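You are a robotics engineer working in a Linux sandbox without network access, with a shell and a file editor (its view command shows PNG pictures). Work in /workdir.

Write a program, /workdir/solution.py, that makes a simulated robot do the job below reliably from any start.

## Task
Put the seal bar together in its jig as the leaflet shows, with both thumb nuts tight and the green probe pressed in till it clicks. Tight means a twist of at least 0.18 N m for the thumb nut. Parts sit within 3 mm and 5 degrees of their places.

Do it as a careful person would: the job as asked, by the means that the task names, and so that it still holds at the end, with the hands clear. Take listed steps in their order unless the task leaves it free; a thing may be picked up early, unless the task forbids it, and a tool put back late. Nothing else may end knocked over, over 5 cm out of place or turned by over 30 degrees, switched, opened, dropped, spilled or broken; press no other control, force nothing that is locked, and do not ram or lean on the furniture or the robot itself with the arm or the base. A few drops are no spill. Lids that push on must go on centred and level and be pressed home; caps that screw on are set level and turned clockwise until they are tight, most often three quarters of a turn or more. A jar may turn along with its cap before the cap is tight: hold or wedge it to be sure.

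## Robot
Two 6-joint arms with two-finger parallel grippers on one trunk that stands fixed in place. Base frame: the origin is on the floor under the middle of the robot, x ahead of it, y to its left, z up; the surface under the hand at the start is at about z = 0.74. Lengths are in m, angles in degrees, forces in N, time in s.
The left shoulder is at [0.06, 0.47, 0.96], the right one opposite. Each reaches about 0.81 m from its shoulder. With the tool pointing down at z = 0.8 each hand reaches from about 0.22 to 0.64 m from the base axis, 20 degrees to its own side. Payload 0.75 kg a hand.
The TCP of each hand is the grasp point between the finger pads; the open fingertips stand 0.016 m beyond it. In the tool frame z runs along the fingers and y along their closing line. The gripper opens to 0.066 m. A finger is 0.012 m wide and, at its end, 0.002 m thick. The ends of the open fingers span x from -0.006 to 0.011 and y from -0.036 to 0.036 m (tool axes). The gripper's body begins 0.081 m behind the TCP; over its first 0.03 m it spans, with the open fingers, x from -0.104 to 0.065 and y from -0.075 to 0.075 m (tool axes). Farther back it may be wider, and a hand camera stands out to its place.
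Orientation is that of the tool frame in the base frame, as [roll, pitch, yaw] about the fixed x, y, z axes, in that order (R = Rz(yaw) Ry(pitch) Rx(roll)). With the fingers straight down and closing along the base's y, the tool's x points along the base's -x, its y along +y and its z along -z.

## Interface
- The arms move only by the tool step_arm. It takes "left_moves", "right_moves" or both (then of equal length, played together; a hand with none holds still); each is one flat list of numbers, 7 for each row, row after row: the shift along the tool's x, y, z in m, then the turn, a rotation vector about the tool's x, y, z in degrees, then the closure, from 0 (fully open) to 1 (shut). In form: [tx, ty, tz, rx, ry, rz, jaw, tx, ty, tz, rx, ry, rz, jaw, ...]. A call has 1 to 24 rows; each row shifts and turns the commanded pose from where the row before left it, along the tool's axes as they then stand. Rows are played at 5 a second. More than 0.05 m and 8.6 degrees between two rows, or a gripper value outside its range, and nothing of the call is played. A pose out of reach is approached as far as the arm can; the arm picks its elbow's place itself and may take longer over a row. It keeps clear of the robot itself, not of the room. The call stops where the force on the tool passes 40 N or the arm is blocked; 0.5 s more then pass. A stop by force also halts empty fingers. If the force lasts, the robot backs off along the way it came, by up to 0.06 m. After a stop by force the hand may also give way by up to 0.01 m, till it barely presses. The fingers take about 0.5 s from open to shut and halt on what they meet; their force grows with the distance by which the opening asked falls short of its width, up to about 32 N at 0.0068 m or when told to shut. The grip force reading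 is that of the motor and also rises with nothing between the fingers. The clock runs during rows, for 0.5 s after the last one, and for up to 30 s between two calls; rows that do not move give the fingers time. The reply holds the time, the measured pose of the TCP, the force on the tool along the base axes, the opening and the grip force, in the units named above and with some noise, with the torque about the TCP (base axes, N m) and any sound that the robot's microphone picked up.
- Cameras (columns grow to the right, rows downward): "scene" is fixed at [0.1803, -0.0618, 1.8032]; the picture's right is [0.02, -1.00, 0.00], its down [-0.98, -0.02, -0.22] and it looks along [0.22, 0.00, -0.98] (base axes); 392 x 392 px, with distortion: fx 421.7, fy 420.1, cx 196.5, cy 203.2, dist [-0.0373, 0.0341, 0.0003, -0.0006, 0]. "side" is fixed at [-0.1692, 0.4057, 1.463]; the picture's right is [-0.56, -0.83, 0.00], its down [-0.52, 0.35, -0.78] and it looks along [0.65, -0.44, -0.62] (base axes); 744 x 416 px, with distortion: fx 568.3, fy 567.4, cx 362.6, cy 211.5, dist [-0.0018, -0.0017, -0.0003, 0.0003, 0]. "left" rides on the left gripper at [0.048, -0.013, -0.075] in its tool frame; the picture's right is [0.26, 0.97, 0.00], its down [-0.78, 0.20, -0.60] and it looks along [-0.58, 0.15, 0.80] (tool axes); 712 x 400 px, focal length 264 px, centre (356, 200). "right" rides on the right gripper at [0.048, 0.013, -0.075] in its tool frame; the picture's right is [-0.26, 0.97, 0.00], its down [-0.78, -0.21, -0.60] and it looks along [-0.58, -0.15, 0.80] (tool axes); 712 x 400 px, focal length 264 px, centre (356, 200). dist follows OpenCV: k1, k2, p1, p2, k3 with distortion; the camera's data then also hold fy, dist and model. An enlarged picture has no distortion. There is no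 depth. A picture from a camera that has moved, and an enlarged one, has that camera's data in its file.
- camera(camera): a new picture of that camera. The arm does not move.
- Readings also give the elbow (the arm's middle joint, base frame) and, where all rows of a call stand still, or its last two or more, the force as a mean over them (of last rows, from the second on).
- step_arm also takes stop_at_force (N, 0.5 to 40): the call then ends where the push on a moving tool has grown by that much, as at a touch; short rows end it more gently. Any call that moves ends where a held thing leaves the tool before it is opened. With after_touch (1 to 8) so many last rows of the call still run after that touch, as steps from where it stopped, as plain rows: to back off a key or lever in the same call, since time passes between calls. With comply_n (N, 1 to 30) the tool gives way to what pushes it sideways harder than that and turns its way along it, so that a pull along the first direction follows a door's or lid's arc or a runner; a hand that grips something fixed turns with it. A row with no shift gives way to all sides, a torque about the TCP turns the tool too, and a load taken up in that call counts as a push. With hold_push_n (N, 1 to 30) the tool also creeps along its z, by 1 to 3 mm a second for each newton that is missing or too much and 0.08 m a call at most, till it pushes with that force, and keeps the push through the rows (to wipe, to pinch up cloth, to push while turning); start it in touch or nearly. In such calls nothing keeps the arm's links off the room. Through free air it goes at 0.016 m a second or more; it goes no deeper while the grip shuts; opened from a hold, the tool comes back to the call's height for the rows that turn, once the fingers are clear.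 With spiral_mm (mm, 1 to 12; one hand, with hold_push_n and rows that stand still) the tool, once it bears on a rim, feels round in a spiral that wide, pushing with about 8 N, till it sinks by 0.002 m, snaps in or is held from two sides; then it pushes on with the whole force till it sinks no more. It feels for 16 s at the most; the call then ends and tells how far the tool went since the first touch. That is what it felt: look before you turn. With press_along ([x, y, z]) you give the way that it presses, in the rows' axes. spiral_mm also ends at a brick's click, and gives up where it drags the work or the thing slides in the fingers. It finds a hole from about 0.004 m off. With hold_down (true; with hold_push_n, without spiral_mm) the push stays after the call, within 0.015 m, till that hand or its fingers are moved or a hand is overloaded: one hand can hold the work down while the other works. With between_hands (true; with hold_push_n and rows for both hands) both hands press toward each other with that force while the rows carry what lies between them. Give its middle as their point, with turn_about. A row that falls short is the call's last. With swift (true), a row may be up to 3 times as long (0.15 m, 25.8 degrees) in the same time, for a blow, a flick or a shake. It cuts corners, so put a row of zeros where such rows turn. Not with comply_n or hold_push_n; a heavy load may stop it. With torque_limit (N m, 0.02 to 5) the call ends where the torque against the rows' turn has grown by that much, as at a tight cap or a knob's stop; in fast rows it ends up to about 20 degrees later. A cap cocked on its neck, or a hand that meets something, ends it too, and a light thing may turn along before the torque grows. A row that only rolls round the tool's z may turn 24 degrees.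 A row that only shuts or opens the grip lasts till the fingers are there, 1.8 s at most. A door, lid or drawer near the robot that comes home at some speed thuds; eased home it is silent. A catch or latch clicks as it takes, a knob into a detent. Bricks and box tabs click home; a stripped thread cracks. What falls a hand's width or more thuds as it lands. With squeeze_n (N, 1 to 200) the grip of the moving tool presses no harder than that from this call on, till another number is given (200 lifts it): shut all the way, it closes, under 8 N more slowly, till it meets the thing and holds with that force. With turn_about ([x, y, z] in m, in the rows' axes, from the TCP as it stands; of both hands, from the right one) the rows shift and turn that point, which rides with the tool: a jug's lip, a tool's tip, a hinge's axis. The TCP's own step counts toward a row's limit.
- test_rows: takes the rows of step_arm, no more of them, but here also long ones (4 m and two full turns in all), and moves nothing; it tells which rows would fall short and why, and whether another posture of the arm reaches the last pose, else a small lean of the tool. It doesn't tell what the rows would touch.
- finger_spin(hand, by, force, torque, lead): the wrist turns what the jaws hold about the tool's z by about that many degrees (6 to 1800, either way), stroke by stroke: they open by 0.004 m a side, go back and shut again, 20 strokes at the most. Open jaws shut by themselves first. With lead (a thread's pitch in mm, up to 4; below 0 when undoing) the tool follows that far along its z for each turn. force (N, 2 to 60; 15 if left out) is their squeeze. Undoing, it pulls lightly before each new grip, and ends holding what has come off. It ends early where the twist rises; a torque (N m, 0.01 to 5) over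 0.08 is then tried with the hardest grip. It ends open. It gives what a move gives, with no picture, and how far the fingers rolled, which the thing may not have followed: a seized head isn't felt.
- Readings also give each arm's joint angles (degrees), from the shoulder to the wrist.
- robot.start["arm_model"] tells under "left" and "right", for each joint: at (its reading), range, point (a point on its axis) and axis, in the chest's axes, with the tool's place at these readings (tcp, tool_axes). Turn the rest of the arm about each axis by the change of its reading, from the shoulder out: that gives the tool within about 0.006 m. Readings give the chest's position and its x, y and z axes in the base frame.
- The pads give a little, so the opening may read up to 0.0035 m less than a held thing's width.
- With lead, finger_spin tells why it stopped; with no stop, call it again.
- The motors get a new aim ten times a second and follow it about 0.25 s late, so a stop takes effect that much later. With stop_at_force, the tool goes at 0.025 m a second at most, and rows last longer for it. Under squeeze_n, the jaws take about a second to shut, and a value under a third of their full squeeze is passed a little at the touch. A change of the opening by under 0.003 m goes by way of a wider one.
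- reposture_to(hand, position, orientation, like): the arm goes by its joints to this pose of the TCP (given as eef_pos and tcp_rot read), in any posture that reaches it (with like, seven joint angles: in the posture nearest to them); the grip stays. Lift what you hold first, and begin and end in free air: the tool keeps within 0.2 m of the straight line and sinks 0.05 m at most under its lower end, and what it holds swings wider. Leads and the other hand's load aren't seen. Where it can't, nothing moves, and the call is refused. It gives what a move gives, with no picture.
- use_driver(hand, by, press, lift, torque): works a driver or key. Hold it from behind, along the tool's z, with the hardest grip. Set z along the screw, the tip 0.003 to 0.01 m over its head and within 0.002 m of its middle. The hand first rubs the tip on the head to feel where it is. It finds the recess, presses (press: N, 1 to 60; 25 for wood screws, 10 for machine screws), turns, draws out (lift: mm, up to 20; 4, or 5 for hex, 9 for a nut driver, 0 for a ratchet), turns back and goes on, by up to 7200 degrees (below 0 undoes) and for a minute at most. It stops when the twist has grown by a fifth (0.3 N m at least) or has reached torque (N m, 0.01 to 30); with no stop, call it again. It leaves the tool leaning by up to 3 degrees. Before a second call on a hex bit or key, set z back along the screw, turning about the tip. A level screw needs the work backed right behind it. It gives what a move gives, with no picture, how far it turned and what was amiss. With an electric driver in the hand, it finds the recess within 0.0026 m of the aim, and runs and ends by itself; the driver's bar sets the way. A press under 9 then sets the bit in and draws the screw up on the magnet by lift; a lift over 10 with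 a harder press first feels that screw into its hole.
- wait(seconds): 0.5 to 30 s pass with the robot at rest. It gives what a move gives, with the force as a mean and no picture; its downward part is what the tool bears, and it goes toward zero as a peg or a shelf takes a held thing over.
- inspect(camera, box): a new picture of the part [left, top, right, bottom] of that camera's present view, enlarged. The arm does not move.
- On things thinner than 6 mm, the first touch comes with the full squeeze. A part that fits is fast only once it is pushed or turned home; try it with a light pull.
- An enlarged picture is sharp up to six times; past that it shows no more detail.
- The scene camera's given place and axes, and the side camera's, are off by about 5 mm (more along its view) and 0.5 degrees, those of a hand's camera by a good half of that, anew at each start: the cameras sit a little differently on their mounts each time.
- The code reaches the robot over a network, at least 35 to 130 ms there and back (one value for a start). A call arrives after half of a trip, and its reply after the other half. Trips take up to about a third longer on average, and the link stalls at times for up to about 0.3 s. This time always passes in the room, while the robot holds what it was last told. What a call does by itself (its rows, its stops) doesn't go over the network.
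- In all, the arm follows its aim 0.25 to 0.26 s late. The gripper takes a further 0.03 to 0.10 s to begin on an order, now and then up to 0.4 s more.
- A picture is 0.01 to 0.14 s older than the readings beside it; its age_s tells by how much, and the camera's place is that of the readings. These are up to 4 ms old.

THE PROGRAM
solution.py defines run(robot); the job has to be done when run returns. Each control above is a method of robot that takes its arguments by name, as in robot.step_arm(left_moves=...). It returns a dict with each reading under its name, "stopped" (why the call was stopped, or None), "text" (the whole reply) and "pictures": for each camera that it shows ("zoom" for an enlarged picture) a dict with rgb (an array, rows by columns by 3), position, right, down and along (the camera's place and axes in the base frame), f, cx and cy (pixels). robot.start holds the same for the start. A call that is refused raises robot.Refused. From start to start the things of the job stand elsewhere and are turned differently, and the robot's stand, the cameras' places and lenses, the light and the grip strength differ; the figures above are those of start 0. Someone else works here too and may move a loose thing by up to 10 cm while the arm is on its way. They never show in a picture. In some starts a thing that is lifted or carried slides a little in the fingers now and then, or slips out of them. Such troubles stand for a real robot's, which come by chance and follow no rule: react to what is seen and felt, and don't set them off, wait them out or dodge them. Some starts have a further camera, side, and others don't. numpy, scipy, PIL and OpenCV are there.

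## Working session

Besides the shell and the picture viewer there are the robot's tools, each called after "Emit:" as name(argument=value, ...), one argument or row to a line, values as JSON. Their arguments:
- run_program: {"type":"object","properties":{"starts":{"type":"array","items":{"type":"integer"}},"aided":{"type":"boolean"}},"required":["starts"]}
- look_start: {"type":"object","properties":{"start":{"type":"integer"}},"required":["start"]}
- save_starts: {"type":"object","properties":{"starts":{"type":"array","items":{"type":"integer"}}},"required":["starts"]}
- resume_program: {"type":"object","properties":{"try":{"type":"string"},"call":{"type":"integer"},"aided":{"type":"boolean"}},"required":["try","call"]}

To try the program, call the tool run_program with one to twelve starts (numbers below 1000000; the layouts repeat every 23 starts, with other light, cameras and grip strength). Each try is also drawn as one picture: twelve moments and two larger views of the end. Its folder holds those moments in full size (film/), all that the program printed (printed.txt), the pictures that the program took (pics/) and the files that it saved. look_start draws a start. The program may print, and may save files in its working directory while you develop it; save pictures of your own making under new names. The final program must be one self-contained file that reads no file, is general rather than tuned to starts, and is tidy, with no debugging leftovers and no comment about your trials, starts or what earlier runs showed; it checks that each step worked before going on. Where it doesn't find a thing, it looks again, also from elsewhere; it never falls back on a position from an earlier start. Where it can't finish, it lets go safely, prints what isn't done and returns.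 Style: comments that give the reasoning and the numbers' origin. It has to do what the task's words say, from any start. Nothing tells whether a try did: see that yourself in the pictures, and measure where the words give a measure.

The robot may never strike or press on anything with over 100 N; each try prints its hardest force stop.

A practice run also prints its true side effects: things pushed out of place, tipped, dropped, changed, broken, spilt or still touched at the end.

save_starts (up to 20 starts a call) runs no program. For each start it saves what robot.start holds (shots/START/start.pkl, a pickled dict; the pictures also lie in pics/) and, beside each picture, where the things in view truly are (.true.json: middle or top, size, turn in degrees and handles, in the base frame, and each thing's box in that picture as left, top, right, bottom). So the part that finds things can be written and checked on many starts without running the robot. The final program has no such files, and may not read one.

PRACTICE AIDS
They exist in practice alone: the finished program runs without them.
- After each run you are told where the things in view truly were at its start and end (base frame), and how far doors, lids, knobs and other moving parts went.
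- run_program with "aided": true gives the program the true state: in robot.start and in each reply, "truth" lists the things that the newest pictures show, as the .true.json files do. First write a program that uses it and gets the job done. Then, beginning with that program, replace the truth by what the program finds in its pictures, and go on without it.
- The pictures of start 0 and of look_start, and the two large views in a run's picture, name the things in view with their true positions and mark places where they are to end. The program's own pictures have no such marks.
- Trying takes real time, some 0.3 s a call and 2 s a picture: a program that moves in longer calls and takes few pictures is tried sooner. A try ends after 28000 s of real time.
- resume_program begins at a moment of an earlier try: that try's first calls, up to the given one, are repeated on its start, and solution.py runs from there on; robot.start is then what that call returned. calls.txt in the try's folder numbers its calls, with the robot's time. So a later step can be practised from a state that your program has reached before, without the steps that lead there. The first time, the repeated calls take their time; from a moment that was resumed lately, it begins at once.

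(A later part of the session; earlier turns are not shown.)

Emit:
run_program(
  starts=[0,1,2,3,4,5,6,7,8,9],
  aided=true,
)

```text
start 0: the program ran to its end; ended at 40 s after 40 calls; force stops 0; side effects: none; picture: runs/011_start0/film.png
truly, at the start (base frame, m): cartridge heater middle [0.519, 0.24, 0.76], turned -90.0 degrees; cartridge heater middle [0.573, 0.24, 0.76], turned -90.0 degrees; heater clamp middle [0.365, 0.161, 0.748], turned 90.0 degrees; insulating plate middle [0.452, -0.414, 0.752], turned 1.0 degrees; thumb nut middle [0.601, -0.049, 0.749], turned 179.0 degrees; thumb nut middle [0.355, -0.15, 0.749], turned 122.0 degrees; temperature probe middle [0.501, -0.273, 0.749], turned 144.0 degrees; seal bar middle [0.525, -0.05, 0.778], turned -90.0 degrees
truly, at the end (base frame, m): cartridge heater middle [0.519, 0.24, 0.76], turned -90.0 degrees; cartridge heater middle [0.573, 0.24, 0.76], turned -90.0 degrees; heater clamp middle [0.365, 0.161, 0.748], turned 90.0 degrees; insulating plate middle [0.452, -0.414, 0.752], turned 1.0 degrees; thumb nut middle [0.601, -0.049, 0.749], turned 179.0 degrees; thumb nut middle [0.355, -0.15, 0.749], turned 122.0 degrees; temperature probe middle [0.501, -0.273, 0.749], turned 144.0 degrees; seal bar middle [0.525, -0.05, 0.778], turned -90.0 degrees; leaflet middle [0.748, -0.096, 0.873], turned -86.0 degrees
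, 0.017], 'yaw': -90.0, 'tilt': 11, 'foot_top_z': [0.75, 0.77]}, {'name': 'heater clamp', 'centre': [0.365, 0.161, 0.748], 'size': [0.16, 0.054, 0.016], 'yaw': 90.0, 'tilt': 0, 'foot_top_z': [0.74, 0.756]}, {'name': 'insulating plate', 'centre': [0.452, -0.414, 0.752], 'size': [0.16, 0.054, 0.01], 'yaw': 1.0, 'tilt': 15, 'foot_top_z': [0.74, 0.763]}, {'name': 'thumb nut', 'centre': [0.601, -0.049, 0.749], 'size': [0.028, 0.028, 0.019], 'yaw': 179.0, 'tilt': 0, 'foot_top_z': [0.74, 0.759]}, {'name': 'thumb nut', 'centre': [0.355, -0.15, 0.749], 'size': [0.028, 0.028, 0.019], 'yaw': 122.0, 'tilt': 0, 'foot_top_z': [0.74, 0.759]}, {'name': 'temperature probe', 'centre': [0.501, -0.273, 0.749], 'size': [0.018, 0.018, 0.066], 'yaw': 144.0, 'tilt': 90, 'foot_top_z': [0.74, 0.758]}, {'name': 'seal bar', 'centre': [0.525, -0.05, 0.778], 'size': [0.198, 0.058, 0.059], 'yaw': -90.0, 'tilt': 0, 'foot_top_z': [0.748, 0.807]}]
view cartridge heater 9 {'name': 'cartridge heater', 'centre': [0.519, 0.24, 0.76], 'size': [0.182, 0.017, 0.017], 'yaw': -90.0, 'tilt': 11, 'foot_top_z': [0.75, 0.77]}
view cartridge heater 10 {'name': 'cartridge heater', 'centre': [0.573, 0.24, 0.76], 'size': [0.182, 0.017, 0.017], 'yaw': -90.0, 'tilt': 11, 'foot_top_z': [0.75, 0.77]}
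view heater clamp 11 {'name': 'heater clamp', 'centre': [0.365, 0.161, 0.748], 'size': [0.16, 0.054, 0.016], 'yaw': 90.0, 'tilt': 0, 'foot_top_z': [0.74, 0.756]}
view insulating plate 12 {'name': 'insulating plate', 'centre': [0.452, -0.414, 0.752], 'size': [0.16, 0.054, 0.01], 'yaw': 1.0, 'tilt': 15, 'foot_top_z': [0.74, 0.763]}
view thumb nut 13 {'name': 'thumb nut', 'centre': [0.601, -0.049, 0.749], 'size': [0.028, 0.028, 0.019], 'yaw': 179.0, 'tilt': 0, 'foot_top_z': [0.74, 0.759]}
view thumb nut 14 {'name': 'thumb nut', 'centre': [0.355, -0.15, 0.749], 'size': [0.028, 0.028, 0.019], 'yaw': 122.0, 'tilt': 0, 'foot_top_z': [0.74, 0.759]}
view temperature probe 15 {'name': 'temperature probe', 'centre': [0.501, -0.273, 0.749], 'size': [0.018, 0.018, 0.066], 'yaw': 144.0, 'tilt': 90, 'foot_top_z': [0.74, 0.758]}
servo [[2.1, 1.7, 6.4], [1.5, 1.4, 2.4], [0.7, 2.0, -0.2], [-0.0, 1.0, -0.4], [-0.3, 0.7, -0.4], [-0.3, 0.7, -0.6]]
servo [[0.7, -0.6, -2.5], [-0.2, -0.2, -0.5]]
servo [[-1.5, -0.4, -1.3], [0.8, -1.0, 1.7], [-0.4, -0.1, 0.1]]
servo [[-0.5, -1.1, -1.2], [0.7, -0.4, 0.1], [0.4, 0.7, -0.4], [0.0, 0.5, 0.4], [1.6, -0.8, 1.3], [0.2, 0.9, -0.5]]
rest [-0.1  1.  -0.7]
rest [-0.3  1.2 -0.8]
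rest [-0.4  1.3 -0.8]

start 1: the program ran to its end; ended at 40 s after 39 calls; force stops 0; side effects: none; picture: runs/011_start1/film.png
truly, at the start (base frame, m): cartridge heater middle [0.569, 0.29, 0.76], turned -90.0 degrees; cartridge heater middle [0.623, 0.29, 0.76], turned -90.0 degrees; heater clamp middle [0.443, 0.107, 0.748], turned 111.0 degrees; insulating plate middle [0.441, -0.333, 0.754], turned -106.0 degrees; thumb nut middle [0.411, -0.133, 0.749], turned -170.0 degrees; thumb nut middle [0.563, -0.249, 0.749], turned -174.0 degrees; temperature probe middle [0.492, -0.113, 0.749], turned -143.0 degrees; seal bar middle [0.575, 0.0, 0.778], turned -90.0 degrees
truly, at the end (base frame, m): cartridge heater middle [0.569, 0.29, 0.76], turned -90.0 degrees; cartridge heater middle [0.623, 0.29, 0.76], turned -90.0 degrees; heater clamp middle [0.443, 0.107, 0.748], turned 111.0 degrees; insulating plate middle [0.441, -0.333, 0.754], turned -106.0 degrees; thumb nut middle [0.411, -0.133, 0.749], turned -170.0 degrees; thumb nut middle [0.563, -0.249, 0.749], turned -174.0 degrees; temperature probe middle [0.492, -0.113, 0.749], turned -143.0 degrees; seal bar middle [0.575, 0.0, 0.778], turned -90.0 degrees; leaflet middle [0.783, 0.015, 0.873], turned -96.0 degrees
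 0.017, 0.017], 'yaw': -90.0, 'tilt': 11, 'foot_top_z': [0.75, 0.77]}, {'name': 'heater clamp', 'centre': [0.443, 0.107, 0.748], 'size': [0.16, 0.054, 0.016], 'yaw': 111.0, 'tilt': 0, 'foot_top_z': [0.74, 0.756]}, {'name': 'insulating plate', 'centre': [0.441, -0.333, 0.754], 'size': [0.16, 0.054, 0.01], 'yaw': -106.0, 'tilt': 4, 'foot_top_z': [0.743, 0.766]}, {'name': 'thumb nut', 'centre': [0.411, -0.133, 0.749], 'size': [0.028, 0.028, 0.019], 'yaw': -170.0, 'tilt': 0, 'foot_top_z': [0.74, 0.759]}, {'name': 'thumb nut', 'centre': [0.563, -0.249, 0.749], 'size': [0.028, 0.028, 0.019], 'yaw': -174.0, 'tilt': 0, 'foot_top_z': [0.74, 0.759]}, {'name': 'temperature probe', 'centre': [0.492, -0.113, 0.749], 'size': [0.018, 0.018, 0.066], 'yaw': -143.0, 'tilt': 90, 'foot_top_z': [0.74, 0.758]}, {'name': 'seal bar', 'centre': [0.575, 0.0, 0.778], 'size': [0.198, 0.058, 0.059], 'yaw': -90.0, 'tilt': 0, 'foot_top_z': [0.748, 0.807]}]
view cartridge heater 9 {'name': 'cartridge heater', 'centre': [0.569, 0.29, 0.76], 'size': [0.182, 0.017, 0.017], 'yaw': -90.0, 'tilt': 11, 'foot_top_z': [0.75, 0.77]}
view cartridge heater 10 {'name': 'cartridge heater', 'centre': [0.623, 0.29, 0.76], 'size': [0.182, 0.017, 0.017], 'yaw': -90.0, 'tilt': 11, 'foot_top_z': [0.75, 0.77]}
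view heater clamp 11 {'name': 'heater clamp', 'centre': [0.443, 0.107, 0.748], 'size': [0.16, 0.054, 0.016], 'yaw': 111.0, 'tilt': 0, 'foot_top_z': [0.74, 0.756]}
view insulating plate 12 {'name': 'insulating plate', 'centre': [0.441, -0.333, 0.754], 'size': [0.16, 0.054, 0.01], 'yaw': -106.0, 'tilt': 4, 'foot_top_z': [0.743, 0.766]}
view thumb nut 13 {'name': 'thumb nut', 'centre': [0.411, -0.133, 0.749], 'size': [0.028, 0.028, 0.019], 'yaw': -170.0, 'tilt': 0, 'foot_top_z': [0.74, 0.759]}
view thumb nut 14 {'name': 'thumb nut', 'centre': [0.563, -0.249, 0.749], 'size': [0.028, 0.028, 0.019], 'yaw': -174.0, 'tilt': 0, 'foot_top_z': [0.74, 0.759]}
view temperature probe 15 {'name': 'temperature probe', 'centre': [0.492, -0.113, 0.749], 'size': [0.018, 0.018, 0.066], 'yaw': -143.0, 'tilt': 90, 'foot_top_z': [0.74, 0.758]}
servo [[1.7, 2.2, 5.5], [1.0, 0.9, 3.0], [-0.2, 0.5, 0.2], [-0.2, -0.5, 0.1], [-0.5, -0.6, -0.1], [0.2, 0.6, -0.6]]
servo [[0.3, -0.8, -0.0], [-0.3, 0.1, 0.2]]
servo [[-0.5, 0.3, -1.4], [-0.2, -0.1, -0.3]]
servo [[1.0, -0.0, 0.2], [1.0, 0.0, 0.2], [-0.8, 0.3, -0.4], [-1.1, -0.0, 0.2], [0.8, -0.2, 1.2], [0.4, -0.2, 0.5]]
rest [-0.2  0.1 -0.2]
rest [-0.5  0.1 -1.1]
rest [-0.6  0.4 -1.7]

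start 2: the program ran to its end; ended at 43 s after 44 calls; force stops 0; side effects: none; picture: runs/011_start2/film.png
truly, at the start (base frame, m): cartridge heater middle [0.469, 0.39, 0.76], turned -90.0 degrees; cartridge heater middle [0.523, 0.39, 0.76], turned -90.0 degrees; heater clamp middle [0.319, 0.432, 0.748], turned 112.0 degrees; insulating plate middle [0.33, -0.113, 0.755], turned -112.0 degrees; thumb nut middle [0.456, -0.272, 0.749], turned -155.0 degrees; thumb nut middle [0.352, 0.171, 0.749], turned -125.0 degrees; temperature probe middle [0.343, 0.01, 0.749], turned 105.0 degrees; seal bar middle [0.475, 0.1, 0.778], turned -90.0 degrees; leaflet middle [0.707, 0.022, 0.873], turned -83.0 degrees
truly, at the end (base frame, m): cartridge heater middle [0.469, 0.39, 0.76], turned -90.0 degrees; cartridge heater middle [0.523, 0.39, 0.76], turned -90.0 degrees; heater clamp middle [0.319, 0.432, 0.748], turned 112.0 degrees; insulating plate middle [0.33, -0.113, 0.755], turned -112.0 degrees; thumb nut middle [0.456, -0.272, 0.749], turned -155.0 degrees; thumb nut middle [0.352, 0.171, 0.749], turned -125.0 degrees; temperature probe middle [0.343, 0.01, 0.749], turned 105.0 degrees; seal bar middle [0.475, 0.1, 0.778], turned -90.0 degrees; leaflet middle [0.707, 0.022, 0.873], turned -83.0 degrees
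.76]}, {'name': 'thumb nut', 'centre': [0.456, -0.272, 0.749], 'size': [0.028, 0.028, 0.019], 'yaw': -155.0, 'tilt': 0, 'foot_top_z': [0.74, 0.759]}, {'name': 'thumb nut', 'centre': [0.352, 0.171, 0.749], 'size': [0.028, 0.028, 0.019], 'yaw': -125.0, 'tilt': 0, 'foot_top_z': [0.74, 0.759]}, {'name': 'temperature probe', 'centre': [0.343, 0.01, 0.749], 'size': [0.018, 0.018, 0.066], 'yaw': 105.0, 'tilt': 90, 'foot_top_z': [0.74, 0.758]}, {'name': 'seal bar', 'centre': [0.475, 0.1, 0.778], 'size': [0.198, 0.058, 0.059], 'yaw': -90.0, 'tilt': 0, 'foot_top_z': [0.748, 0.807]}, {'name': 'leaflet', 'centre': [0.707, 0.022, 0.873], 'size': [0.42, 0.193, 0.265], 'yaw': -83.0, 'tilt': 0, 'foot_top_z': [0.74, 1.005]}]
view cartridge heater 9 {'name': 'cartridge heater', 'centre': [0.469, 0.39, 0.76], 'size': [0.182, 0.017, 0.017], 'yaw': -90.0, 'tilt': 11, 'foot_top_z': [0.75, 0.77]}
view cartridge heater 10 {'name': 'cartridge heater', 'centre': [0.523, 0.39, 0.76], 'size': [0.182, 0.017, 0.017], 'yaw': -90.0, 'tilt': 11, 'foot_top_z': [0.75, 0.77]}
view heater clamp 11 {'name': 'heater clamp', 'centre': [0.319, 0.432, 0.748], 'size': [0.16, 0.054, 0.016], 'yaw': 112.0, 'tilt': 0, 'foot_top_z': [0.74, 0.756]}
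view insulating plate 12 {'name': 'insulating plate', 'centre': [0.33, -0.113, 0.755], 'size': [0.16, 0.054, 0.01], 'yaw': -112.0, 'tilt': 0, 'foot_top_z': [0.75, 0.76]}
view thumb nut 13 {'name': 'thumb nut', 'centre': [0.456, -0.272, 0.749], 'size': [0.028, 0.028, 0.019], 'yaw': -155.0, 'tilt': 0, 'foot_top_z': [0.74, 0.759]}
view thumb nut 14 {'name': 'thumb nut', 'centre': [0.352, 0.171, 0.749], 'size': [0.028, 0.028, 0.019], 'yaw': -125.0, 'tilt': 0, 'foot_top_z': [0.74, 0.759]}
view temperature probe 15 {'name': 'temperature probe', 'centre': [0.343, 0.01, 0.749], 'size': [0.018, 0.018, 0.066], 'yaw': 105.0, 'tilt': 90, 'foot_top_z': [0.74, 0.758]}
view leaflet 16 {'name': 'leaflet', 'centre': [0.707, 0.022, 0.873], 'size': [0.42, 0.193, 0.265], 'yaw': -83.0, 'tilt': 0, 'foot_top_z': [0.74, 1.005]}
servo [[2.0, -0.8, 8.8], [-0.2, 0.6, 3.4], [0.5, -0.4, 1.8], [-0.3, 0.7, -0.2], [-0.7, 0.4, -0.7], [-0.0, -1.0, 0.2]]
servo [[0.4, 0.7, -1.7], [0.4, 0.2, -0.4], [-0.7, 0.5, -0.4], [0.1, -0.7, 0.6], [0.2, -0.7, 0.4], [-0.9, -0.7, 0.6]]
servo [[-0.6, 0.3, -1.9], [-0.5, -0.2, -0.5], [-0.3, -0.5, -0.1], [-0.8, 0.2, -0.8], [0.4, 0.6, 0.1], [0.4, 0.7, 0.0]]
servo [[0.0, -1.3, 1.2], [-0.1, 0.1, -0.7]]
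rest [-0.2  0.4 -1.1]
rest [-0.5  0.7 -1.6]
rest [-0.6  0.9 -1.9]

start 3: the program ran to its end; ended at 39 s after 40 calls; force stops 0; side effects: none; picture: runs/011_start3/film.png
truly, at the start (base frame, m): cartridge heater middle [0.469, 0.24, 0.76], turned -90.0 degrees; cartridge heater middle [0.523, 0.24, 0.76], turned -90.0 degrees; heater clamp middle [0.296, 0.067, 0.748], turned -101.0 degrees; insulating plate middle [0.356, -0.207, 0.745], turned 172.0 degrees; thumb nut middle [0.571, -0.134, 0.749], turned 71.0 degrees; thumb nut middle [0.436, -0.355, 0.749], turned -40.0 degrees; temperature probe middle [0.528, -0.074, 0.749], turned 180.0 degrees; seal bar middle [0.475, -0.05, 0.778], turned -90.0 degrees; leaflet middle [0.739, -0.058, 0.873], turned -80.0 degrees
truly, at the end (base frame, m): cartridge heater middle [0.469, 0.24, 0.76], turned -90.0 degrees; cartridge heater middle [0.523, 0.24, 0.76], turned -90.0 degrees; heater clamp middle [0.296, 0.067, 0.748], turned -101.0 degrees; insulating plate middle [0.356, -0.207, 0.745], turned 172.0 degrees; thumb nut middle [0.571, -0.134, 0.749], turned 71.0 degrees; thumb nut middle [0.436, -0.355, 0.749], turned -40.0 degrees; temperature probe middle [0.528, -0.074, 0.749], turned 180.0 degrees; seal bar middle [0.475, -0.05, 0.778], turned -90.0 degrees; leaflet middle [0.739, -0.058, 0.873], turned -80.0 degrees; parts bin middle [0.775, 0.41, 0.802], turned -87.0 degrees
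45], 'size': [0.16, 0.054, 0.01], 'yaw': 172.0, 'tilt': 0, 'foot_top_z': [0.74, 0.75]}, {'name': 'thumb nut', 'centre': [0.571, -0.134, 0.749], 'size': [0.028, 0.028, 0.019], 'yaw': 71.0, 'tilt': 0, 'foot_top_z': [0.74, 0.759]}, {'name': 'thumb nut', 'centre': [0.436, -0.355, 0.749], 'size': [0.028, 0.028, 0.019], 'yaw': -40.0, 'tilt': 0, 'foot_top_z': [0.74, 0.759]}, {'name': 'temperature probe', 'centre': [0.528, -0.074, 0.749], 'size': [0.018, 0.018, 0.066], 'yaw': 180.0, 'tilt': 90, 'foot_top_z': [0.74, 0.758]}, {'name': 'seal bar', 'centre': [0.475, -0.05, 0.778], 'size': [0.198, 0.058, 0.059], 'yaw': -90.0, 'tilt': 0, 'foot_top_z': [0.748, 0.807]}, {'name': 'leaflet', 'centre': [0.739, -0.058, 0.873], 'size': [0.42, 0.193, 0.265], 'yaw': -80.0, 'tilt': 0, 'foot_top_z': [0.74, 1.005]}]
view cartridge heater 9 {'name': 'cartridge heater', 'centre': [0.469, 0.24, 0.76], 'size': [0.182, 0.017, 0.017], 'yaw': -90.0, 'tilt': 11, 'foot_top_z': [0.75, 0.77]}
view cartridge heater 10 {'name': 'cartridge heater', 'centre': [0.523, 0.24, 0.76], 'size': [0.182, 0.017, 0.017], 'yaw': -90.0, 'tilt': 11, 'foot_top_z': [0.75, 0.77]}
view heater clamp 11 {'name': 'heater clamp', 'centre': [0.296, 0.067, 0.748], 'size': [0.16, 0.054, 0.016], 'yaw': -101.0, 'tilt': 0, 'foot_top_z': [0.74, 0.756]}
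view insulating plate 12 {'name': 'insulating plate', 'centre': [0.356, -0.207, 0.745], 'size': [0.16, 0.054, 0.01], 'yaw': 172.0, 'tilt': 0, 'foot_top_z': [0.74, 0.75]}
view thumb nut 13 {'name': 'thumb nut', 'centre': [0.571, -0.134, 0.749], 'size': [0.028, 0.028, 0.019], 'yaw': 71.0, 'tilt': 0, 'foot_top_z': [0.74, 0.759]}
view thumb nut 14 {'name': 'thumb nut', 'centre': [0.436, -0.355, 0.749], 'size': [0.028, 0.028, 0.019], 'yaw': -40.0, 'tilt': 0, 'foot_top_z': [0.74, 0.759]}
view temperature probe 15 {'name': 'temperature probe', 'centre': [0.528, -0.074, 0.749], 'size': [0.018, 0.018, 0.066], 'yaw': 180.0, 'tilt': 90, 'foot_top_z': [0.74, 0.758]}
view leaflet 16 {'name': 'leaflet', 'centre': [0.739, -0.058, 0.873], 'size': [0.42, 0.193, 0.265], 'yaw': -80.0, 'tilt': 0, 'foot_top_z': [0.74, 1.005]}
servo [[2.4, 2.4, 6.2], [0.3, 1.0, 2.3], [-0.3, 0.4, 1.0], [0.2, -0.2, -0.5]]
servo [[1.6, -0.3, 0.2], [0.5, 0.1, 0.2], [0.2, 0.4, 0.4], [-0.1, -0.8, 0.8], [-0.9, -0.2, 0.2], [0.4, 0.1, -0.2]]
servo [[-0.8, 1.2, -1.9], [-0.0, 0.9, -0.4], [0.3, -0.2, 0.5]]
servo [[-1.2, -1.3, -1.8], [-0.4, -0.3, -0.9], [-0.2, 0.2, 1.2]]
rest [0.1 0.1 1.6]
rest [0.2 0.3 2. ]
rest [0.4 0.3 2.3]

start 4: the program ran to its end; ended at 43 s after 42 calls; force stops 0; side effects: none; picture: runs/011_start4/film.png
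truly, at the start (base frame, m): cartridge heater middle [0.519, 0.24, 0.76], turned -90.0 degrees; cartridge heater middle [0.573, 0.24, 0.76], turned -90.0 degrees; heater clamp middle [0.35, 0.162, 0.748], turned -80.0 degrees; insulating plate middle [0.48, -0.418, 0.751], turned -176.0 degrees; thumb nut middle [0.722, -0.305, 0.749], turned -131.0 degrees; thumb nut middle [0.421, -0.086, 0.749], turned 31.0 degrees; temperature probe middle [0.379, -0.191, 0.749], turned 56.0 degrees; seal bar middle [0.525, -0.05, 0.778], turned -90.0 degrees
truly, at the end (base frame, m): cartridge heater middle [0.519, 0.24, 0.76], turned -90.0 degrees; cartridge heater middle [0.573, 0.24, 0.76], turned -90.0 degrees; heater clamp middle [0.35, 0.162, 0.748], turned -80.0 degrees; insulating plate middle [0.48, -0.418, 0.751], turned -176.0 degrees; thumb nut middle [0.722, -0.305, 0.749], turned -131.0 degrees; thumb nut middle [0.421, -0.086, 0.749], turned 31.0 degrees; temperature probe middle [0.379, -0.191, 0.749], turned 56.0 degrees; seal bar middle [0.525, -0.05, 0.778], turned -90.0 degrees; leaflet middle [0.75, 0.005, 0.873], turned -89.0 degrees
ot_top_z': [0.75, 0.77]}, {'name': 'heater clamp', 'centre': [0.35, 0.162, 0.748], 'size': [0.16, 0.054, 0.016], 'yaw': -80.0, 'tilt': 0, 'foot_top_z': [0.74, 0.756]}, {'name': 'insulating plate', 'centre': [0.48, -0.418, 0.751], 'size': [0.16, 0.054, 0.01], 'yaw': -176.0, 'tilt': 12, 'foot_top_z': [0.74, 0.761]}, {'name': 'thumb nut', 'centre': [0.722, -0.305, 0.749], 'size': [0.028, 0.028, 0.019], 'yaw': -131.0, 'tilt': 0, 'foot_top_z': [0.74, 0.759]}, {'name': 'thumb nut', 'centre': [0.421, -0.086, 0.749], 'size': [0.028, 0.028, 0.019], 'yaw': 31.0, 'tilt': 0, 'foot_top_z': [0.74, 0.759]}, {'name': 'temperature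 probe', 'centre': [0.379, -0.191, 0.749], 'size': [0.018, 0.018, 0.066], 'yaw': 56.0, 'tilt': 90, 'foot_top_z': [0.74, 0.758]}, {'name': 'seal bar', 'centre': [0.525, -0.05, 0.778], 'size': [0.198, 0.058, 0.059], 'yaw': -90.0, 'tilt': 0, 'foot_top_z': [0.748, 0.807]}]
view cartridge heater 9 {'name': 'cartridge heater', 'centre': [0.519, 0.24, 0.76], 'size': [0.182, 0.017, 0.017], 'yaw': -90.0, 'tilt': 11, 'foot_top_z': [0.75, 0.77]}
view cartridge heater 10 {'name': 'cartridge heater', 'centre': [0.573, 0.24, 0.76], 'size': [0.182, 0.017, 0.017], 'yaw': -90.0, 'tilt': 11, 'foot_top_z': [0.75, 0.77]}
view heater clamp 11 {'name': 'heater clamp', 'centre': [0.35, 0.162, 0.748], 'size': [0.16, 0.054, 0.016], 'yaw': -80.0, 'tilt': 0, 'foot_top_z': [0.74, 0.756]}
view insulating plate 12 {'name': 'insulating plate', 'centre': [0.48, -0.418, 0.751], 'size': [0.16, 0.054, 0.01], 'yaw': -176.0, 'tilt': 12, 'foot_top_z': [0.74, 0.761]}
view thumb nut 13 {'name': 'thumb nut', 'centre': [0.722, -0.305, 0.749], 'size': [0.028, 0.028, 0.019], 'yaw': -131.0, 'tilt': 0, 'foot_top_z': [0.74, 0.759]}
view thumb nut 14 {'name': 'thumb nut', 'centre': [0.421, -0.086, 0.749], 'size': [0.028, 0.028, 0.019], 'yaw': 31.0, 'tilt': 0, 'foot_top_z': [0.74, 0.759]}
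view temperature probe 15 {'name': 'temperature probe', 'centre': [0.379, -0.191, 0.749], 'size': [0.018, 0.018, 0.066], 'yaw': 56.0, 'tilt': 90, 'foot_top_z': [0.74, 0.758]}
servo [[1.0, 1.4, 4.9], [0.5, 1.0, 1.9], [-0.2, 0.5, 1.5], [-0.7, 0.4, -1.2], [-0.0, -0.5, 0.9], [-0.2, -1.0, 0.8]]
servo [[0.3, 1.3, -2.3], [-0.6, 1.1, -1.9], [1.6, -0.5, 1.3], [0.1, -0.4, 0.9], [-0.5, 0.0, -0.0], [-0.5, 0.1, -0.2]]
servo [[0.3, -0.0, -1.3]]
servo [[0.0, -0.8, 0.2], [-0.1, -0.6, 0.1], [-0.2, -0.5, 0.1], [-0.2, 0.8, -1.3], [0.2, 0.7, 0.5], [0.0, -0.1, 0.9]]
rest [ 0.1 -0.2  0.8]
rest [ 0.2 -0.2  0.6]
rest [ 0.2 -0.3  0.4]

start 5: the program ran to its end; ended at 46 s after 47 calls; force stops 0; side effects: none; picture: runs/011_start5/film.png
truly, at the start (base frame, m): cartridge heater middle [0.569, 0.24, 0.76], turned -90.0 degrees; cartridge heater middle [0.623, 0.24, 0.76], turned -90.0 degrees; heater clamp middle [0.425, 0.166, 0.748], turned -134.0 degrees; insulating plate middle [0.435, -0.252, 0.754], turned -119.0 degrees; thumb nut middle [0.405, -0.125, 0.749], turned -6.0 degrees; thumb nut middle [0.672, -0.418, 0.749], turned 179.0 degrees; temperature probe middle [0.539, -0.297, 0.749], turned -148.0 degrees; seal bar middle [0.575, -0.05, 0.778], turned -90.0 degrees
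truly, at the end (base frame, m): cartridge heater middle [0.569, 0.24, 0.76], turned -90.0 degrees; cartridge heater middle [0.623, 0.24, 0.76], turned -90.0 degrees; heater clamp middle [0.425, 0.166, 0.748], turned -134.0 degrees; insulating plate middle [0.435, -0.252, 0.754], turned -119.0 degrees; thumb nut middle [0.405, -0.125, 0.749], turned -6.0 degrees; thumb nut middle [0.672, -0.418, 0.749], turned 179.0 degrees; temperature probe middle [0.539, -0.297, 0.749], turned -148.0 degrees; seal bar middle [0.575, -0.05, 0.778], turned -90.0 degrees; leaflet middle [0.821, -0.116, 0.873], turned -98.0 degrees
16, 0.054, 0.016], 'yaw': -134.0, 'tilt': 0, 'foot_top_z': [0.74, 0.756]}, {'name': 'insulating plate', 'centre': [0.435, -0.252, 0.754], 'size': [0.16, 0.054, 0.01], 'yaw': -119.0, 'tilt': 6, 'foot_top_z': [0.74, 0.769]}, {'name': 'thumb nut', 'centre': [0.405, -0.125, 0.749], 'size': [0.028, 0.028, 0.019], 'yaw': -6.0, 'tilt': 0, 'foot_top_z': [0.74, 0.759]}, {'name': 'thumb nut', 'centre': [0.672, -0.418, 0.749], 'size': [0.028, 0.028, 0.019], 'yaw': 179.0, 'tilt': 0, 'foot_top_z': [0.74, 0.759]}, {'name': 'temperature probe', 'centre': [0.539, -0.297, 0.749], 'size': [0.018, 0.018, 0.066], 'yaw': -148.0, 'tilt': 90, 'foot_top_z': [0.74, 0.758]}, {'name': 'seal bar', 'centre': [0.575, -0.05, 0.778], 'size': [0.198, 0.058, 0.059], 'yaw': -90.0, 'tilt': 0, 'foot_top_z': [0.748, 0.807]}]
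view cartridge heater 9 {'name': 'cartridge heater', 'centre': [0.569, 0.24, 0.76], 'size': [0.182, 0.017, 0.017], 'yaw': -90.0, 'tilt': 11, 'foot_top_z': [0.75, 0.77]}
view cartridge heater 10 {'name': 'cartridge heater', 'centre': [0.623, 0.24, 0.76], 'size': [0.182, 0.017, 0.017], 'yaw': -90.0, 'tilt': 11, 'foot_top_z': [0.75, 0.77]}
view heater clamp 11 {'name': 'heater clamp', 'centre': [0.425, 0.166, 0.748], 'size': [0.16, 0.054, 0.016], 'yaw': -134.0, 'tilt': 0, 'foot_top_z': [0.74, 0.756]}
view insulating plate 12 {'name': 'insulating plate', 'centre': [0.435, -0.252, 0.754], 'size': [0.16, 0.054, 0.01], 'yaw': -119.0, 'tilt': 6, 'foot_top_z': [0.74, 0.769]}
view thumb nut 13 {'name': 'thumb nut', 'centre': [0.405, -0.125, 0.749], 'size': [0.028, 0.028, 0.019], 'yaw': -6.0, 'tilt': 0, 'foot_top_z': [0.74, 0.759]}
view thumb nut 14 {'name': 'thumb nut', 'centre': [0.672, -0.418, 0.749], 'size': [0.028, 0.028, 0.019], 'yaw': 179.0, 'tilt': 0, 'foot_top_z': [0.74, 0.759]}
view temperature probe 15 {'name': 'temperature probe', 'centre': [0.539, -0.297, 0.749], 'size': [0.018, 0.018, 0.066], 'yaw': -148.0, 'tilt': 90, 'foot_top_z': [0.74, 0.758]}
servo [[1.7, 2.3, 1.7], [0.5, 1.1, 1.3], [1.0, 0.6, 0.2], [0.8, 0.5, -0.1], [-0.4, -0.6, -0.6], [-1.2, -1.3, -0.6]]
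servo [[1.5, 0.1, 0.3], [1.1, 0.2, 0.3], [0.1, -0.9, 0.4], [-0.4, -0.6, 0.2], [-0.4, -0.7, 0.0], [-0.2, -0.3, -0.2]]
servo [[-0.8, 0.5, 0.1], [0.3, 1.4, 0.3], [-1.0, -0.1, 0.4], [-0.2, -1.1, 1.2], [0.4, 0.4, -0.5], [0.1, 0.1, -0.1]]
servo [[-0.7, -0.5, -1.0], [1.1, -0.7, 1.4], [1.4, 0.4, 0.4], [1.1, 0.5, 0.2], [-0.5, 1.6, -1.1], [-0.2, -0.5, 0.3]]
rest [-0.1 -0.8  0.5]
rest [-0.  -0.9  0.6]
rest [ 0.1 -1.   0.8]

start 6: the program ran to its end; ended at 40 s after 42 calls; force stops 0; side effects: none; picture: runs/011_start6/film.png
truly, at the start (base frame, m): cartridge heater middle [0.419, 0.34, 0.76], turned -90.0 degrees; cartridge heater middle [0.473, 0.34, 0.76], turned -90.0 degrees; heater clamp middle [0.26, 0.112, 0.748], turned 94.0 degrees; insulating plate middle [0.315, -0.107, 0.751], turned 74.0 degrees; thumb nut middle [0.53, 0.119, 0.749], turned 64.0 degrees; thumb nut middle [0.443, -0.162, 0.749], turned -35.0 degrees; temperature probe middle [0.395, -0.261, 0.749], turned 117.0 degrees; seal bar middle [0.425, 0.05, 0.778], turned -90.0 degrees
truly, at the end (base frame, m): cartridge heater middle [0.419, 0.34, 0.76], turned -90.0 degrees; cartridge heater middle [0.473, 0.34, 0.76], turned -90.0 degrees; heater clamp middle [0.26, 0.112, 0.748], turned 94.0 degrees; insulating plate middle [0.315, -0.107, 0.751], turned 74.0 degrees; thumb nut middle [0.53, 0.119, 0.749], turned 64.0 degrees; thumb nut middle [0.443, -0.162, 0.749], turned -35.0 degrees; temperature probe middle [0.395, -0.261, 0.749], turned 117.0 degrees; seal bar middle [0.425, 0.05, 0.778], turned -90.0 degrees; leaflet middle [0.706, 0.107, 0.873], turned -83.0 degrees
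'tilt': 11, 'foot_top_z': [0.75, 0.77]}, {'name': 'heater clamp', 'centre': [0.26, 0.112, 0.748], 'size': [0.16, 0.054, 0.016], 'yaw': 94.0, 'tilt': 0, 'foot_top_z': [0.74, 0.756]}, {'name': 'insulating plate', 'centre': [0.315, -0.107, 0.751], 'size': [0.16, 0.054, 0.01], 'yaw': 74.0, 'tilt': 4, 'foot_top_z': [0.74, 0.762]}, {'name': 'thumb nut', 'centre': [0.53, 0.119, 0.749], 'size': [0.028, 0.028, 0.019], 'yaw': 64.0, 'tilt': 0, 'foot_top_z': [0.74, 0.759]}, {'name': 'thumb nut', 'centre': [0.443, -0.162, 0.749], 'size': [0.028, 0.028, 0.019], 'yaw': -35.0, 'tilt': 0, 'foot_top_z': [0.74, 0.759]}, {'name': 'temperature probe', 'centre': [0.395, -0.261, 0.749], 'size': [0.018, 0.018, 0.066], 'yaw': 117.0, 'tilt': 90, 'foot_top_z': [0.74, 0.758]}, {'name': 'seal bar', 'centre': [0.425, 0.05, 0.778], 'size': [0.198, 0.058, 0.059], 'yaw': -90.0, 'tilt': 0, 'foot_top_z': [0.748, 0.807]}]
view cartridge heater 9 {'name': 'cartridge heater', 'centre': [0.419, 0.34, 0.76], 'size': [0.182, 0.017, 0.017], 'yaw': -90.0, 'tilt': 11, 'foot_top_z': [0.75, 0.77]}
view cartridge heater 10 {'name': 'cartridge heater', 'centre': [0.473, 0.34, 0.76], 'size': [0.182, 0.017, 0.017], 'yaw': -90.0, 'tilt': 11, 'foot_top_z': [0.75, 0.77]}
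view heater clamp 11 {'name': 'heater clamp', 'centre': [0.26, 0.112, 0.748], 'size': [0.16, 0.054, 0.016], 'yaw': 94.0, 'tilt': 0, 'foot_top_z': [0.74, 0.756]}
view insulating plate 12 {'name': 'insulating plate', 'centre': [0.315, -0.107, 0.751], 'size': [0.16, 0.054, 0.01], 'yaw': 74.0, 'tilt': 4, 'foot_top_z': [0.74, 0.762]}
view thumb nut 13 {'name': 'thumb nut', 'centre': [0.53, 0.119, 0.749], 'size': [0.028, 0.028, 0.019], 'yaw': 64.0, 'tilt': 0, 'foot_top_z': [0.74, 0.759]}
view thumb nut 14 {'name': 'thumb nut', 'centre': [0.443, -0.162, 0.749], 'size': [0.028, 0.028, 0.019], 'yaw': -35.0, 'tilt': 0, 'foot_top_z': [0.74, 0.759]}
view temperature probe 15 {'name': 'temperature probe', 'centre': [0.395, -0.261, 0.749], 'size': [0.018, 0.018, 0.066], 'yaw': 117.0, 'tilt': 90, 'foot_top_z': [0.74, 0.758]}
servo [[0.9, 0.2, 4.4], [1.0, 0.0, 2.6], [0.4, 0.4, 1.5], [-0.5, 0.9, 0.4], [0.1, 0.5, 1.0], [0.3, 0.3, 0.8]]
servo [[-0.3, 0.1, -0.8]]
servo [[0.4, 0.8, -1.1], [0.2, 0.4, -0.1], [-0.9, -0.9, 0.2], [-0.4, 0.4, 0.1], [0.0, 0.5, 0.0], [0.3, -0.4, -0.3]]
servo [[-1.0, -0.3, -0.6], [0.1, -0.4, 0.1], [-1.1, -0.0, -1.1], [0.7, -0.9, 1.5], [-0.0, -0.9, -0.1], [0.2, -1.0, 1.5]]
rest [ 0.1 -0.8  1.5]
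rest [ 0.  -0.6  1.4]
rest [-0.1 -0.5  1.4]

start 7: the program ran to its end; ended at 43 s after 44 calls; force stops 0; side effects: none; picture: runs/011_start7/film.png
truly, at the start (base frame, m): cartridge heater middle [0.519, 0.24, 0.76], turned -90.0 degrees; cartridge heater middle [0.573, 0.24, 0.76], turned -90.0 degrees; heater clamp middle [0.378, 0.092, 0.748], turned 145.0 degrees; insulating plate middle [0.383, -0.255, 0.754], turned 22.0 degrees; thumb nut middle [0.559, -0.249, 0.749], turned -136.0 degrees; thumb nut middle [0.502, -0.321, 0.749], turned 119.0 degrees; temperature probe middle [0.611, -0.044, 0.749], turned 135.0 degrees; seal bar middle [0.525, -0.05, 0.778], turned -90.0 degrees
truly, at the end (base frame, m): cartridge heater middle [0.519, 0.24, 0.76], turned -90.0 degrees; cartridge heater middle [0.573, 0.24, 0.76], turned -90.0 degrees; heater clamp middle [0.378, 0.092, 0.748], turned 145.0 degrees; insulating plate middle [0.383, -0.255, 0.754], turned 22.0 degrees; thumb nut middle [0.559, -0.249, 0.749], turned -136.0 degrees; thumb nut middle [0.502, -0.321, 0.749], turned 119.0 degrees; temperature probe middle [0.611, -0.044, 0.749], turned 135.0 degrees; seal bar middle [0.525, -0.05, 0.778], turned -90.0 degrees; leaflet middle [0.738, 0.012, 0.873], turned -89.0 degrees
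lamp', 'centre': [0.378, 0.092, 0.748], 'size': [0.16, 0.054, 0.016], 'yaw': 145.0, 'tilt': 0, 'foot_top_z': [0.74, 0.756]}, {'name': 'insulating plate', 'centre': [0.383, -0.255, 0.754], 'size': [0.16, 0.054, 0.01], 'yaw': 22.0, 'tilt': 10, 'foot_top_z': [0.74, 0.769]}, {'name': 'thumb nut', 'centre': [0.559, -0.249, 0.749], 'size': [0.028, 0.028, 0.019], 'yaw': -136.0, 'tilt': 0, 'foot_top_z': [0.74, 0.759]}, {'name': 'thumb nut', 'centre': [0.502, -0.321, 0.749], 'size': [0.028, 0.028, 0.019], 'yaw': 119.0, 'tilt': 0, 'foot_top_z': [0.74, 0.759]}, {'name': 'temperature probe', 'centre': [0.611, -0.044, 0.749], 'size': [0.018, 0.018, 0.066], 'yaw': 135.0, 'tilt': 90, 'foot_top_z': [0.737, 0.761]}, {'name': 'seal bar', 'centre': [0.525, -0.05, 0.778], 'size': [0.198, 0.058, 0.059], 'yaw': -90.0, 'tilt': 0, 'foot_top_z': [0.748, 0.807]}]
view cartridge heater 9 {'name': 'cartridge heater', 'centre': [0.519, 0.24, 0.76], 'size': [0.182, 0.017, 0.017], 'yaw': -90.0, 'tilt': 11, 'foot_top_z': [0.75, 0.77]}
view cartridge heater 10 {'name': 'cartridge heater', 'centre': [0.573, 0.24, 0.76], 'size': [0.182, 0.017, 0.017], 'yaw': -90.0, 'tilt': 11, 'foot_top_z': [0.75, 0.77]}
view heater clamp 11 {'name': 'heater clamp', 'centre': [0.378, 0.092, 0.748], 'size': [0.16, 0.054, 0.016], 'yaw': 145.0, 'tilt': 0, 'foot_top_z': [0.74, 0.756]}
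view insulating plate 12 {'name': 'insulating plate', 'centre': [0.383, -0.255, 0.754], 'size': [0.16, 0.054, 0.01], 'yaw': 22.0, 'tilt': 10, 'foot_top_z': [0.74, 0.769]}
view thumb nut 13 {'name': 'thumb nut', 'centre': [0.559, -0.249, 0.749], 'size': [0.028, 0.028, 0.019], 'yaw': -136.0, 'tilt': 0, 'foot_top_z': [0.74, 0.759]}
view thumb nut 14 {'name': 'thumb nut', 'centre': [0.502, -0.321, 0.749], 'size': [0.028, 0.028, 0.019], 'yaw': 119.0, 'tilt': 0, 'foot_top_z': [0.74, 0.759]}
view temperature probe 15 {'name': 'temperature probe', 'centre': [0.611, -0.044, 0.749], 'size': [0.018, 0.018, 0.066], 'yaw': 135.0, 'tilt': 90, 'foot_top_z': [0.737, 0.761]}
servo [[1.4, 2.7, 3.6], [0.3, 1.3, 1.5], [0.3, 1.2, 1.5], [0.4, -0.2, 1.2], [-0.5, -2.2, 0.6], [-0.4, -1.0, -0.1]]
servo [[0.8, 0.7, -0.2], [0.3, 0.5, -0.3], [-0.7, 0.4, -0.3], [0.4, -0.5, 0.6], [-0.0, -0.2, 0.2]]
servo [[-0.3, 0.9, -0.9], [0.9, -0.3, 0.3], [0.5, 0.8, -0.7], [-0.2, -0.3, -0.1]]
servo [[-0.6, -1.0, 0.4], [-0.7, 0.3, -1.3], [-0.5, 0.3, -0.3], [-0.4, 0.2, 0.1], [0.7, -0.5, 0.5], [-0.2, -0.1, 0.0]]
rest [-0.1 -0.1 -0.1]
rest [-0.1 -0.1 -0.1]
rest [-0.1 -0.2 -0.2]

start 8: the program ran to its end; ended at 41 s after 43 calls; force stops 0; side effects: none; picture: runs/011_start8/film.png
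truly, at the start (base frame, m): cartridge heater middle [0.569, 0.29, 0.76], turned -90.0 degrees; cartridge heater middle [0.623, 0.29, 0.76], turned -90.0 degrees; heater clamp middle [0.425, -0.051, 0.748], turned -47.0 degrees; insulating plate middle [0.382, -0.236, 0.745], turned 100.0 degrees; thumb nut middle [0.698, -0.223, 0.749], turned -28.0 degrees; thumb nut middle [0.668, -0.105, 0.749], turned 74.0 degrees; temperature probe middle [0.521, -0.306, 0.749], turned 26.0 degrees; seal bar middle [0.575, 0.0, 0.778], turned -90.0 degrees
truly, at the end (base frame, m): cartridge heater middle [0.569, 0.29, 0.76], turned -90.0 degrees; cartridge heater middle [0.623, 0.29, 0.76], turned -90.0 degrees; heater clamp middle [0.425, -0.051, 0.748], turned -47.0 degrees; insulating plate middle [0.382, -0.236, 0.745], turned 100.0 degrees; thumb nut middle [0.698, -0.223, 0.749], turned -28.0 degrees; thumb nut middle [0.668, -0.105, 0.749], turned 74.0 degrees; temperature probe middle [0.521, -0.306, 0.749], turned 26.0 degrees; seal bar middle [0.575, 0.0, 0.778], turned -90.0 degrees; leaflet middle [0.842, 0.056, 0.873], turned -86.0 degrees
0.77]}, {'name': 'heater clamp', 'centre': [0.425, -0.051, 0.748], 'size': [0.16, 0.054, 0.016], 'yaw': -47.0, 'tilt': 0, 'foot_top_z': [0.74, 0.756]}, {'name': 'insulating plate', 'centre': [0.382, -0.236, 0.745], 'size': [0.16, 0.054, 0.01], 'yaw': 100.0, 'tilt': 0, 'foot_top_z': [0.74, 0.75]}, {'name': 'thumb nut', 'centre': [0.698, -0.223, 0.749], 'size': [0.028, 0.028, 0.019], 'yaw': -28.0, 'tilt': 0, 'foot_top_z': [0.74, 0.759]}, {'name': 'thumb nut', 'centre': [0.668, -0.105, 0.749], 'size': [0.028, 0.028, 0.019], 'yaw': 74.0, 'tilt': 0, 'foot_top_z': [0.74, 0.759]}, {'name': 'temperature probe', 'centre': [0.521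, -0.306, 0.749], 'size': [0.018, 0.018, 0.066], 'yaw': 26.0, 'tilt': 90, 'foot_top_z': [0.74, 0.758]}, {'name': 'seal bar', 'centre': [0.575, 0.0, 0.778], 'size': [0.198, 0.058, 0.059], 'yaw': -90.0, 'tilt': 0, 'foot_top_z': [0.748, 0.807]}]
view cartridge heater 9 {'name': 'cartridge heater', 'centre': [0.569, 0.29, 0.76], 'size': [0.182, 0.017, 0.017], 'yaw': -90.0, 'tilt': 11, 'foot_top_z': [0.75, 0.77]}
view cartridge heater 10 {'name': 'cartridge heater', 'centre': [0.623, 0.29, 0.76], 'size': [0.182, 0.017, 0.017], 'yaw': -90.0, 'tilt': 11, 'foot_top_z': [0.75, 0.77]}
view heater clamp 11 {'name': 'heater clamp', 'centre': [0.425, -0.051, 0.748], 'size': [0.16, 0.054, 0.016], 'yaw': -47.0, 'tilt': 0, 'foot_top_z': [0.74, 0.756]}
view insulating plate 12 {'name': 'insulating plate', 'centre': [0.382, -0.236, 0.745], 'size': [0.16, 0.054, 0.01], 'yaw': 100.0, 'tilt': 0, 'foot_top_z': [0.74, 0.75]}
view thumb nut 13 {'name': 'thumb nut', 'centre': [0.698, -0.223, 0.749], 'size': [0.028, 0.028, 0.019], 'yaw': -28.0, 'tilt': 0, 'foot_top_z': [0.74, 0.759]}
view thumb nut 14 {'name': 'thumb nut', 'centre': [0.668, -0.105, 0.749], 'size': [0.028, 0.028, 0.019], 'yaw': 74.0, 'tilt': 0, 'foot_top_z': [0.74, 0.759]}
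view temperature probe 15 {'name': 'temperature probe', 'centre': [0.521, -0.306, 0.749], 'size': [0.018, 0.018, 0.066], 'yaw': 26.0, 'tilt': 90, 'foot_top_z': [0.74, 0.758]}
servo [[2.3, 4.5, 3.9], [-0.3, 0.9, 2.0], [-0.5, -0.2, 0.8], [0.5, -1.1, 0.7], [0.8, -0.9, 0.7], [2.1, -0.2, 0.8]]
servo [[1.3, 1.1, -2.2], [-0.3, 0.2, -1.0]]
servo [[-0.4, 0.7, -1.5], [0.2, 0.5, -0.3], [0.6, -0.0, 0.6], [-0.1, 1.1, -0.5], [-0.5, -0.7, 0.1], [-0.6, -0.4, -0.2]]
servo [[-1.2, -1.3, 1.7], [0.5, -2.6, 2.9], [-0.9, 0.5, -0.6], [-0.6, 0.9, -0.7], [-0.0, -1.1, 0.8], [-0.0, -1.1, 0.7]]
rest [-0.2 -0.9  0.4]
rest [-0.2 -0.7  0.2]
rest [-0.3 -0.5 -0.1]

start 9: the program ran to its end; ended at 42 s after 41 calls; force stops 0; side effects: none; picture: runs/011_start9/film.png
truly, at the start (base frame, m): cartridge heater middle [0.519, 0.24, 0.76], turned -90.0 degrees; cartridge heater middle [0.573, 0.24, 0.76], turned -90.0 degrees; heater clamp middle [0.413, 0.249, 0.748], turned 74.0 degrees; insulating plate middle [0.386, -0.238, 0.751], turned -178.0 degrees; thumb nut middle [0.582, -0.186, 0.749], turned -84.0 degrees; thumb nut middle [0.586, -0.118, 0.749], turned 180.0 degrees; temperature probe middle [0.528, -0.287, 0.749], turned -114.0 degrees; seal bar middle [0.525, -0.05, 0.778], turned -90.0 degrees
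truly, at the end (base frame, m): cartridge heater middle [0.519, 0.24, 0.76], turned -90.0 degrees; cartridge heater middle [0.573, 0.24, 0.76], turned -90.0 degrees; heater clamp middle [0.413, 0.249, 0.748], turned 74.0 degrees; insulating plate middle [0.386, -0.238, 0.751], turned -178.0 degrees; thumb nut middle [0.582, -0.186, 0.749], turned -84.0 degrees; thumb nut middle [0.586, -0.118, 0.749], turned 180.0 degrees; temperature probe middle [0.528, -0.287, 0.749], turned -114.0 degrees; seal bar middle [0.525, -0.05, 0.778], turned -90.0 degrees; leaflet middle [0.753, -0.102, 0.873], turned -80.0 degrees
'tilt': 11, 'foot_top_z': [0.75, 0.77]}, {'name': 'heater clamp', 'centre': [0.413, 0.249, 0.748], 'size': [0.16, 0.054, 0.016], 'yaw': 74.0, 'tilt': 0, 'foot_top_z': [0.74, 0.756]}, {'name': 'insulating plate', 'centre': [0.386, -0.238, 0.751], 'size': [0.16, 0.054, 0.01], 'yaw': -178.0, 'tilt': 12, 'foot_top_z': [0.74, 0.761]}, {'name': 'thumb nut', 'centre': [0.582, -0.186, 0.749], 'size': [0.028, 0.028, 0.019], 'yaw': -84.0, 'tilt': 0, 'foot_top_z': [0.74, 0.759]}, {'name': 'thumb nut', 'centre': [0.586, -0.118, 0.749], 'size': [0.028, 0.028, 0.019], 'yaw': 180.0, 'tilt': 0, 'foot_top_z': [0.74, 0.759]}, {'name': 'temperature probe', 'centre': [0.528, -0.287, 0.749], 'size': [0.018, 0.018, 0.066], 'yaw': -114.0, 'tilt': 90, 'foot_top_z': [0.74, 0.758]}, {'name': 'seal bar', 'centre': [0.525, -0.05, 0.778], 'size': [0.198, 0.058, 0.059], 'yaw': -90.0, 'tilt': 0, 'foot_top_z': [0.748, 0.807]}]
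view cartridge heater 9 {'name': 'cartridge heater', 'centre': [0.519, 0.24, 0.76], 'size': [0.182, 0.017, 0.017], 'yaw': -90.0, 'tilt': 11, 'foot_top_z': [0.75, 0.77]}
view cartridge heater 10 {'name': 'cartridge heater', 'centre': [0.573, 0.24, 0.76], 'size': [0.182, 0.017, 0.017], 'yaw': -90.0, 'tilt': 11, 'foot_top_z': [0.75, 0.77]}
view heater clamp 11 {'name': 'heater clamp', 'centre': [0.413, 0.249, 0.748], 'size': [0.16, 0.054, 0.016], 'yaw': 74.0, 'tilt': 0, 'foot_top_z': [0.74, 0.756]}
view insulating plate 12 {'name': 'insulating plate', 'centre': [0.386, -0.238, 0.751], 'size': [0.16, 0.054, 0.01], 'yaw': -178.0, 'tilt': 12, 'foot_top_z': [0.74, 0.761]}
view thumb nut 13 {'name': 'thumb nut', 'centre': [0.582, -0.186, 0.749], 'size': [0.028, 0.028, 0.019], 'yaw': -84.0, 'tilt': 0, 'foot_top_z': [0.74, 0.759]}
view thumb nut 14 {'name': 'thumb nut', 'centre': [0.586, -0.118, 0.749], 'size': [0.028, 0.028, 0.019], 'yaw': 180.0, 'tilt': 0, 'foot_top_z': [0.74, 0.759]}
view temperature probe 15 {'name': 'temperature probe', 'centre': [0.528, -0.287, 0.749], 'size': [0.018, 0.018, 0.066], 'yaw': -114.0, 'tilt': 90, 'foot_top_z': [0.74, 0.758]}
servo [[2.9, 1.6, 7.3], [1.5, 1.7, 3.2], [0.7, 0.7, 1.9], [0.2, 0.0, 0.6]]
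servo [[0.9, 0.8, -2.7], [0.1, 0.8, -2.1], [0.2, -0.3, -0.0]]
servo [[-0.8, -0.3, -0.6], [-0.3, -0.7, 0.4], [-0.3, -0.4, 0.1], [-0.4, -0.2, -0.1], [-0.4, 0.0, -0.3], [1.4, -0.1, 0.8]]
servo [[-0.6, 0.5, -1.6], [-1.0, 0.7, -1.1], [1.1, 0.2, 1.6], [0.6, -1.2, 1.9], [0.1, 0.3, 0.2]]
rest [-0.5  0.4 -0.8]
rest [-0.3  0.8 -1.1]
rest [-0.7  0.8 -1.8]
```

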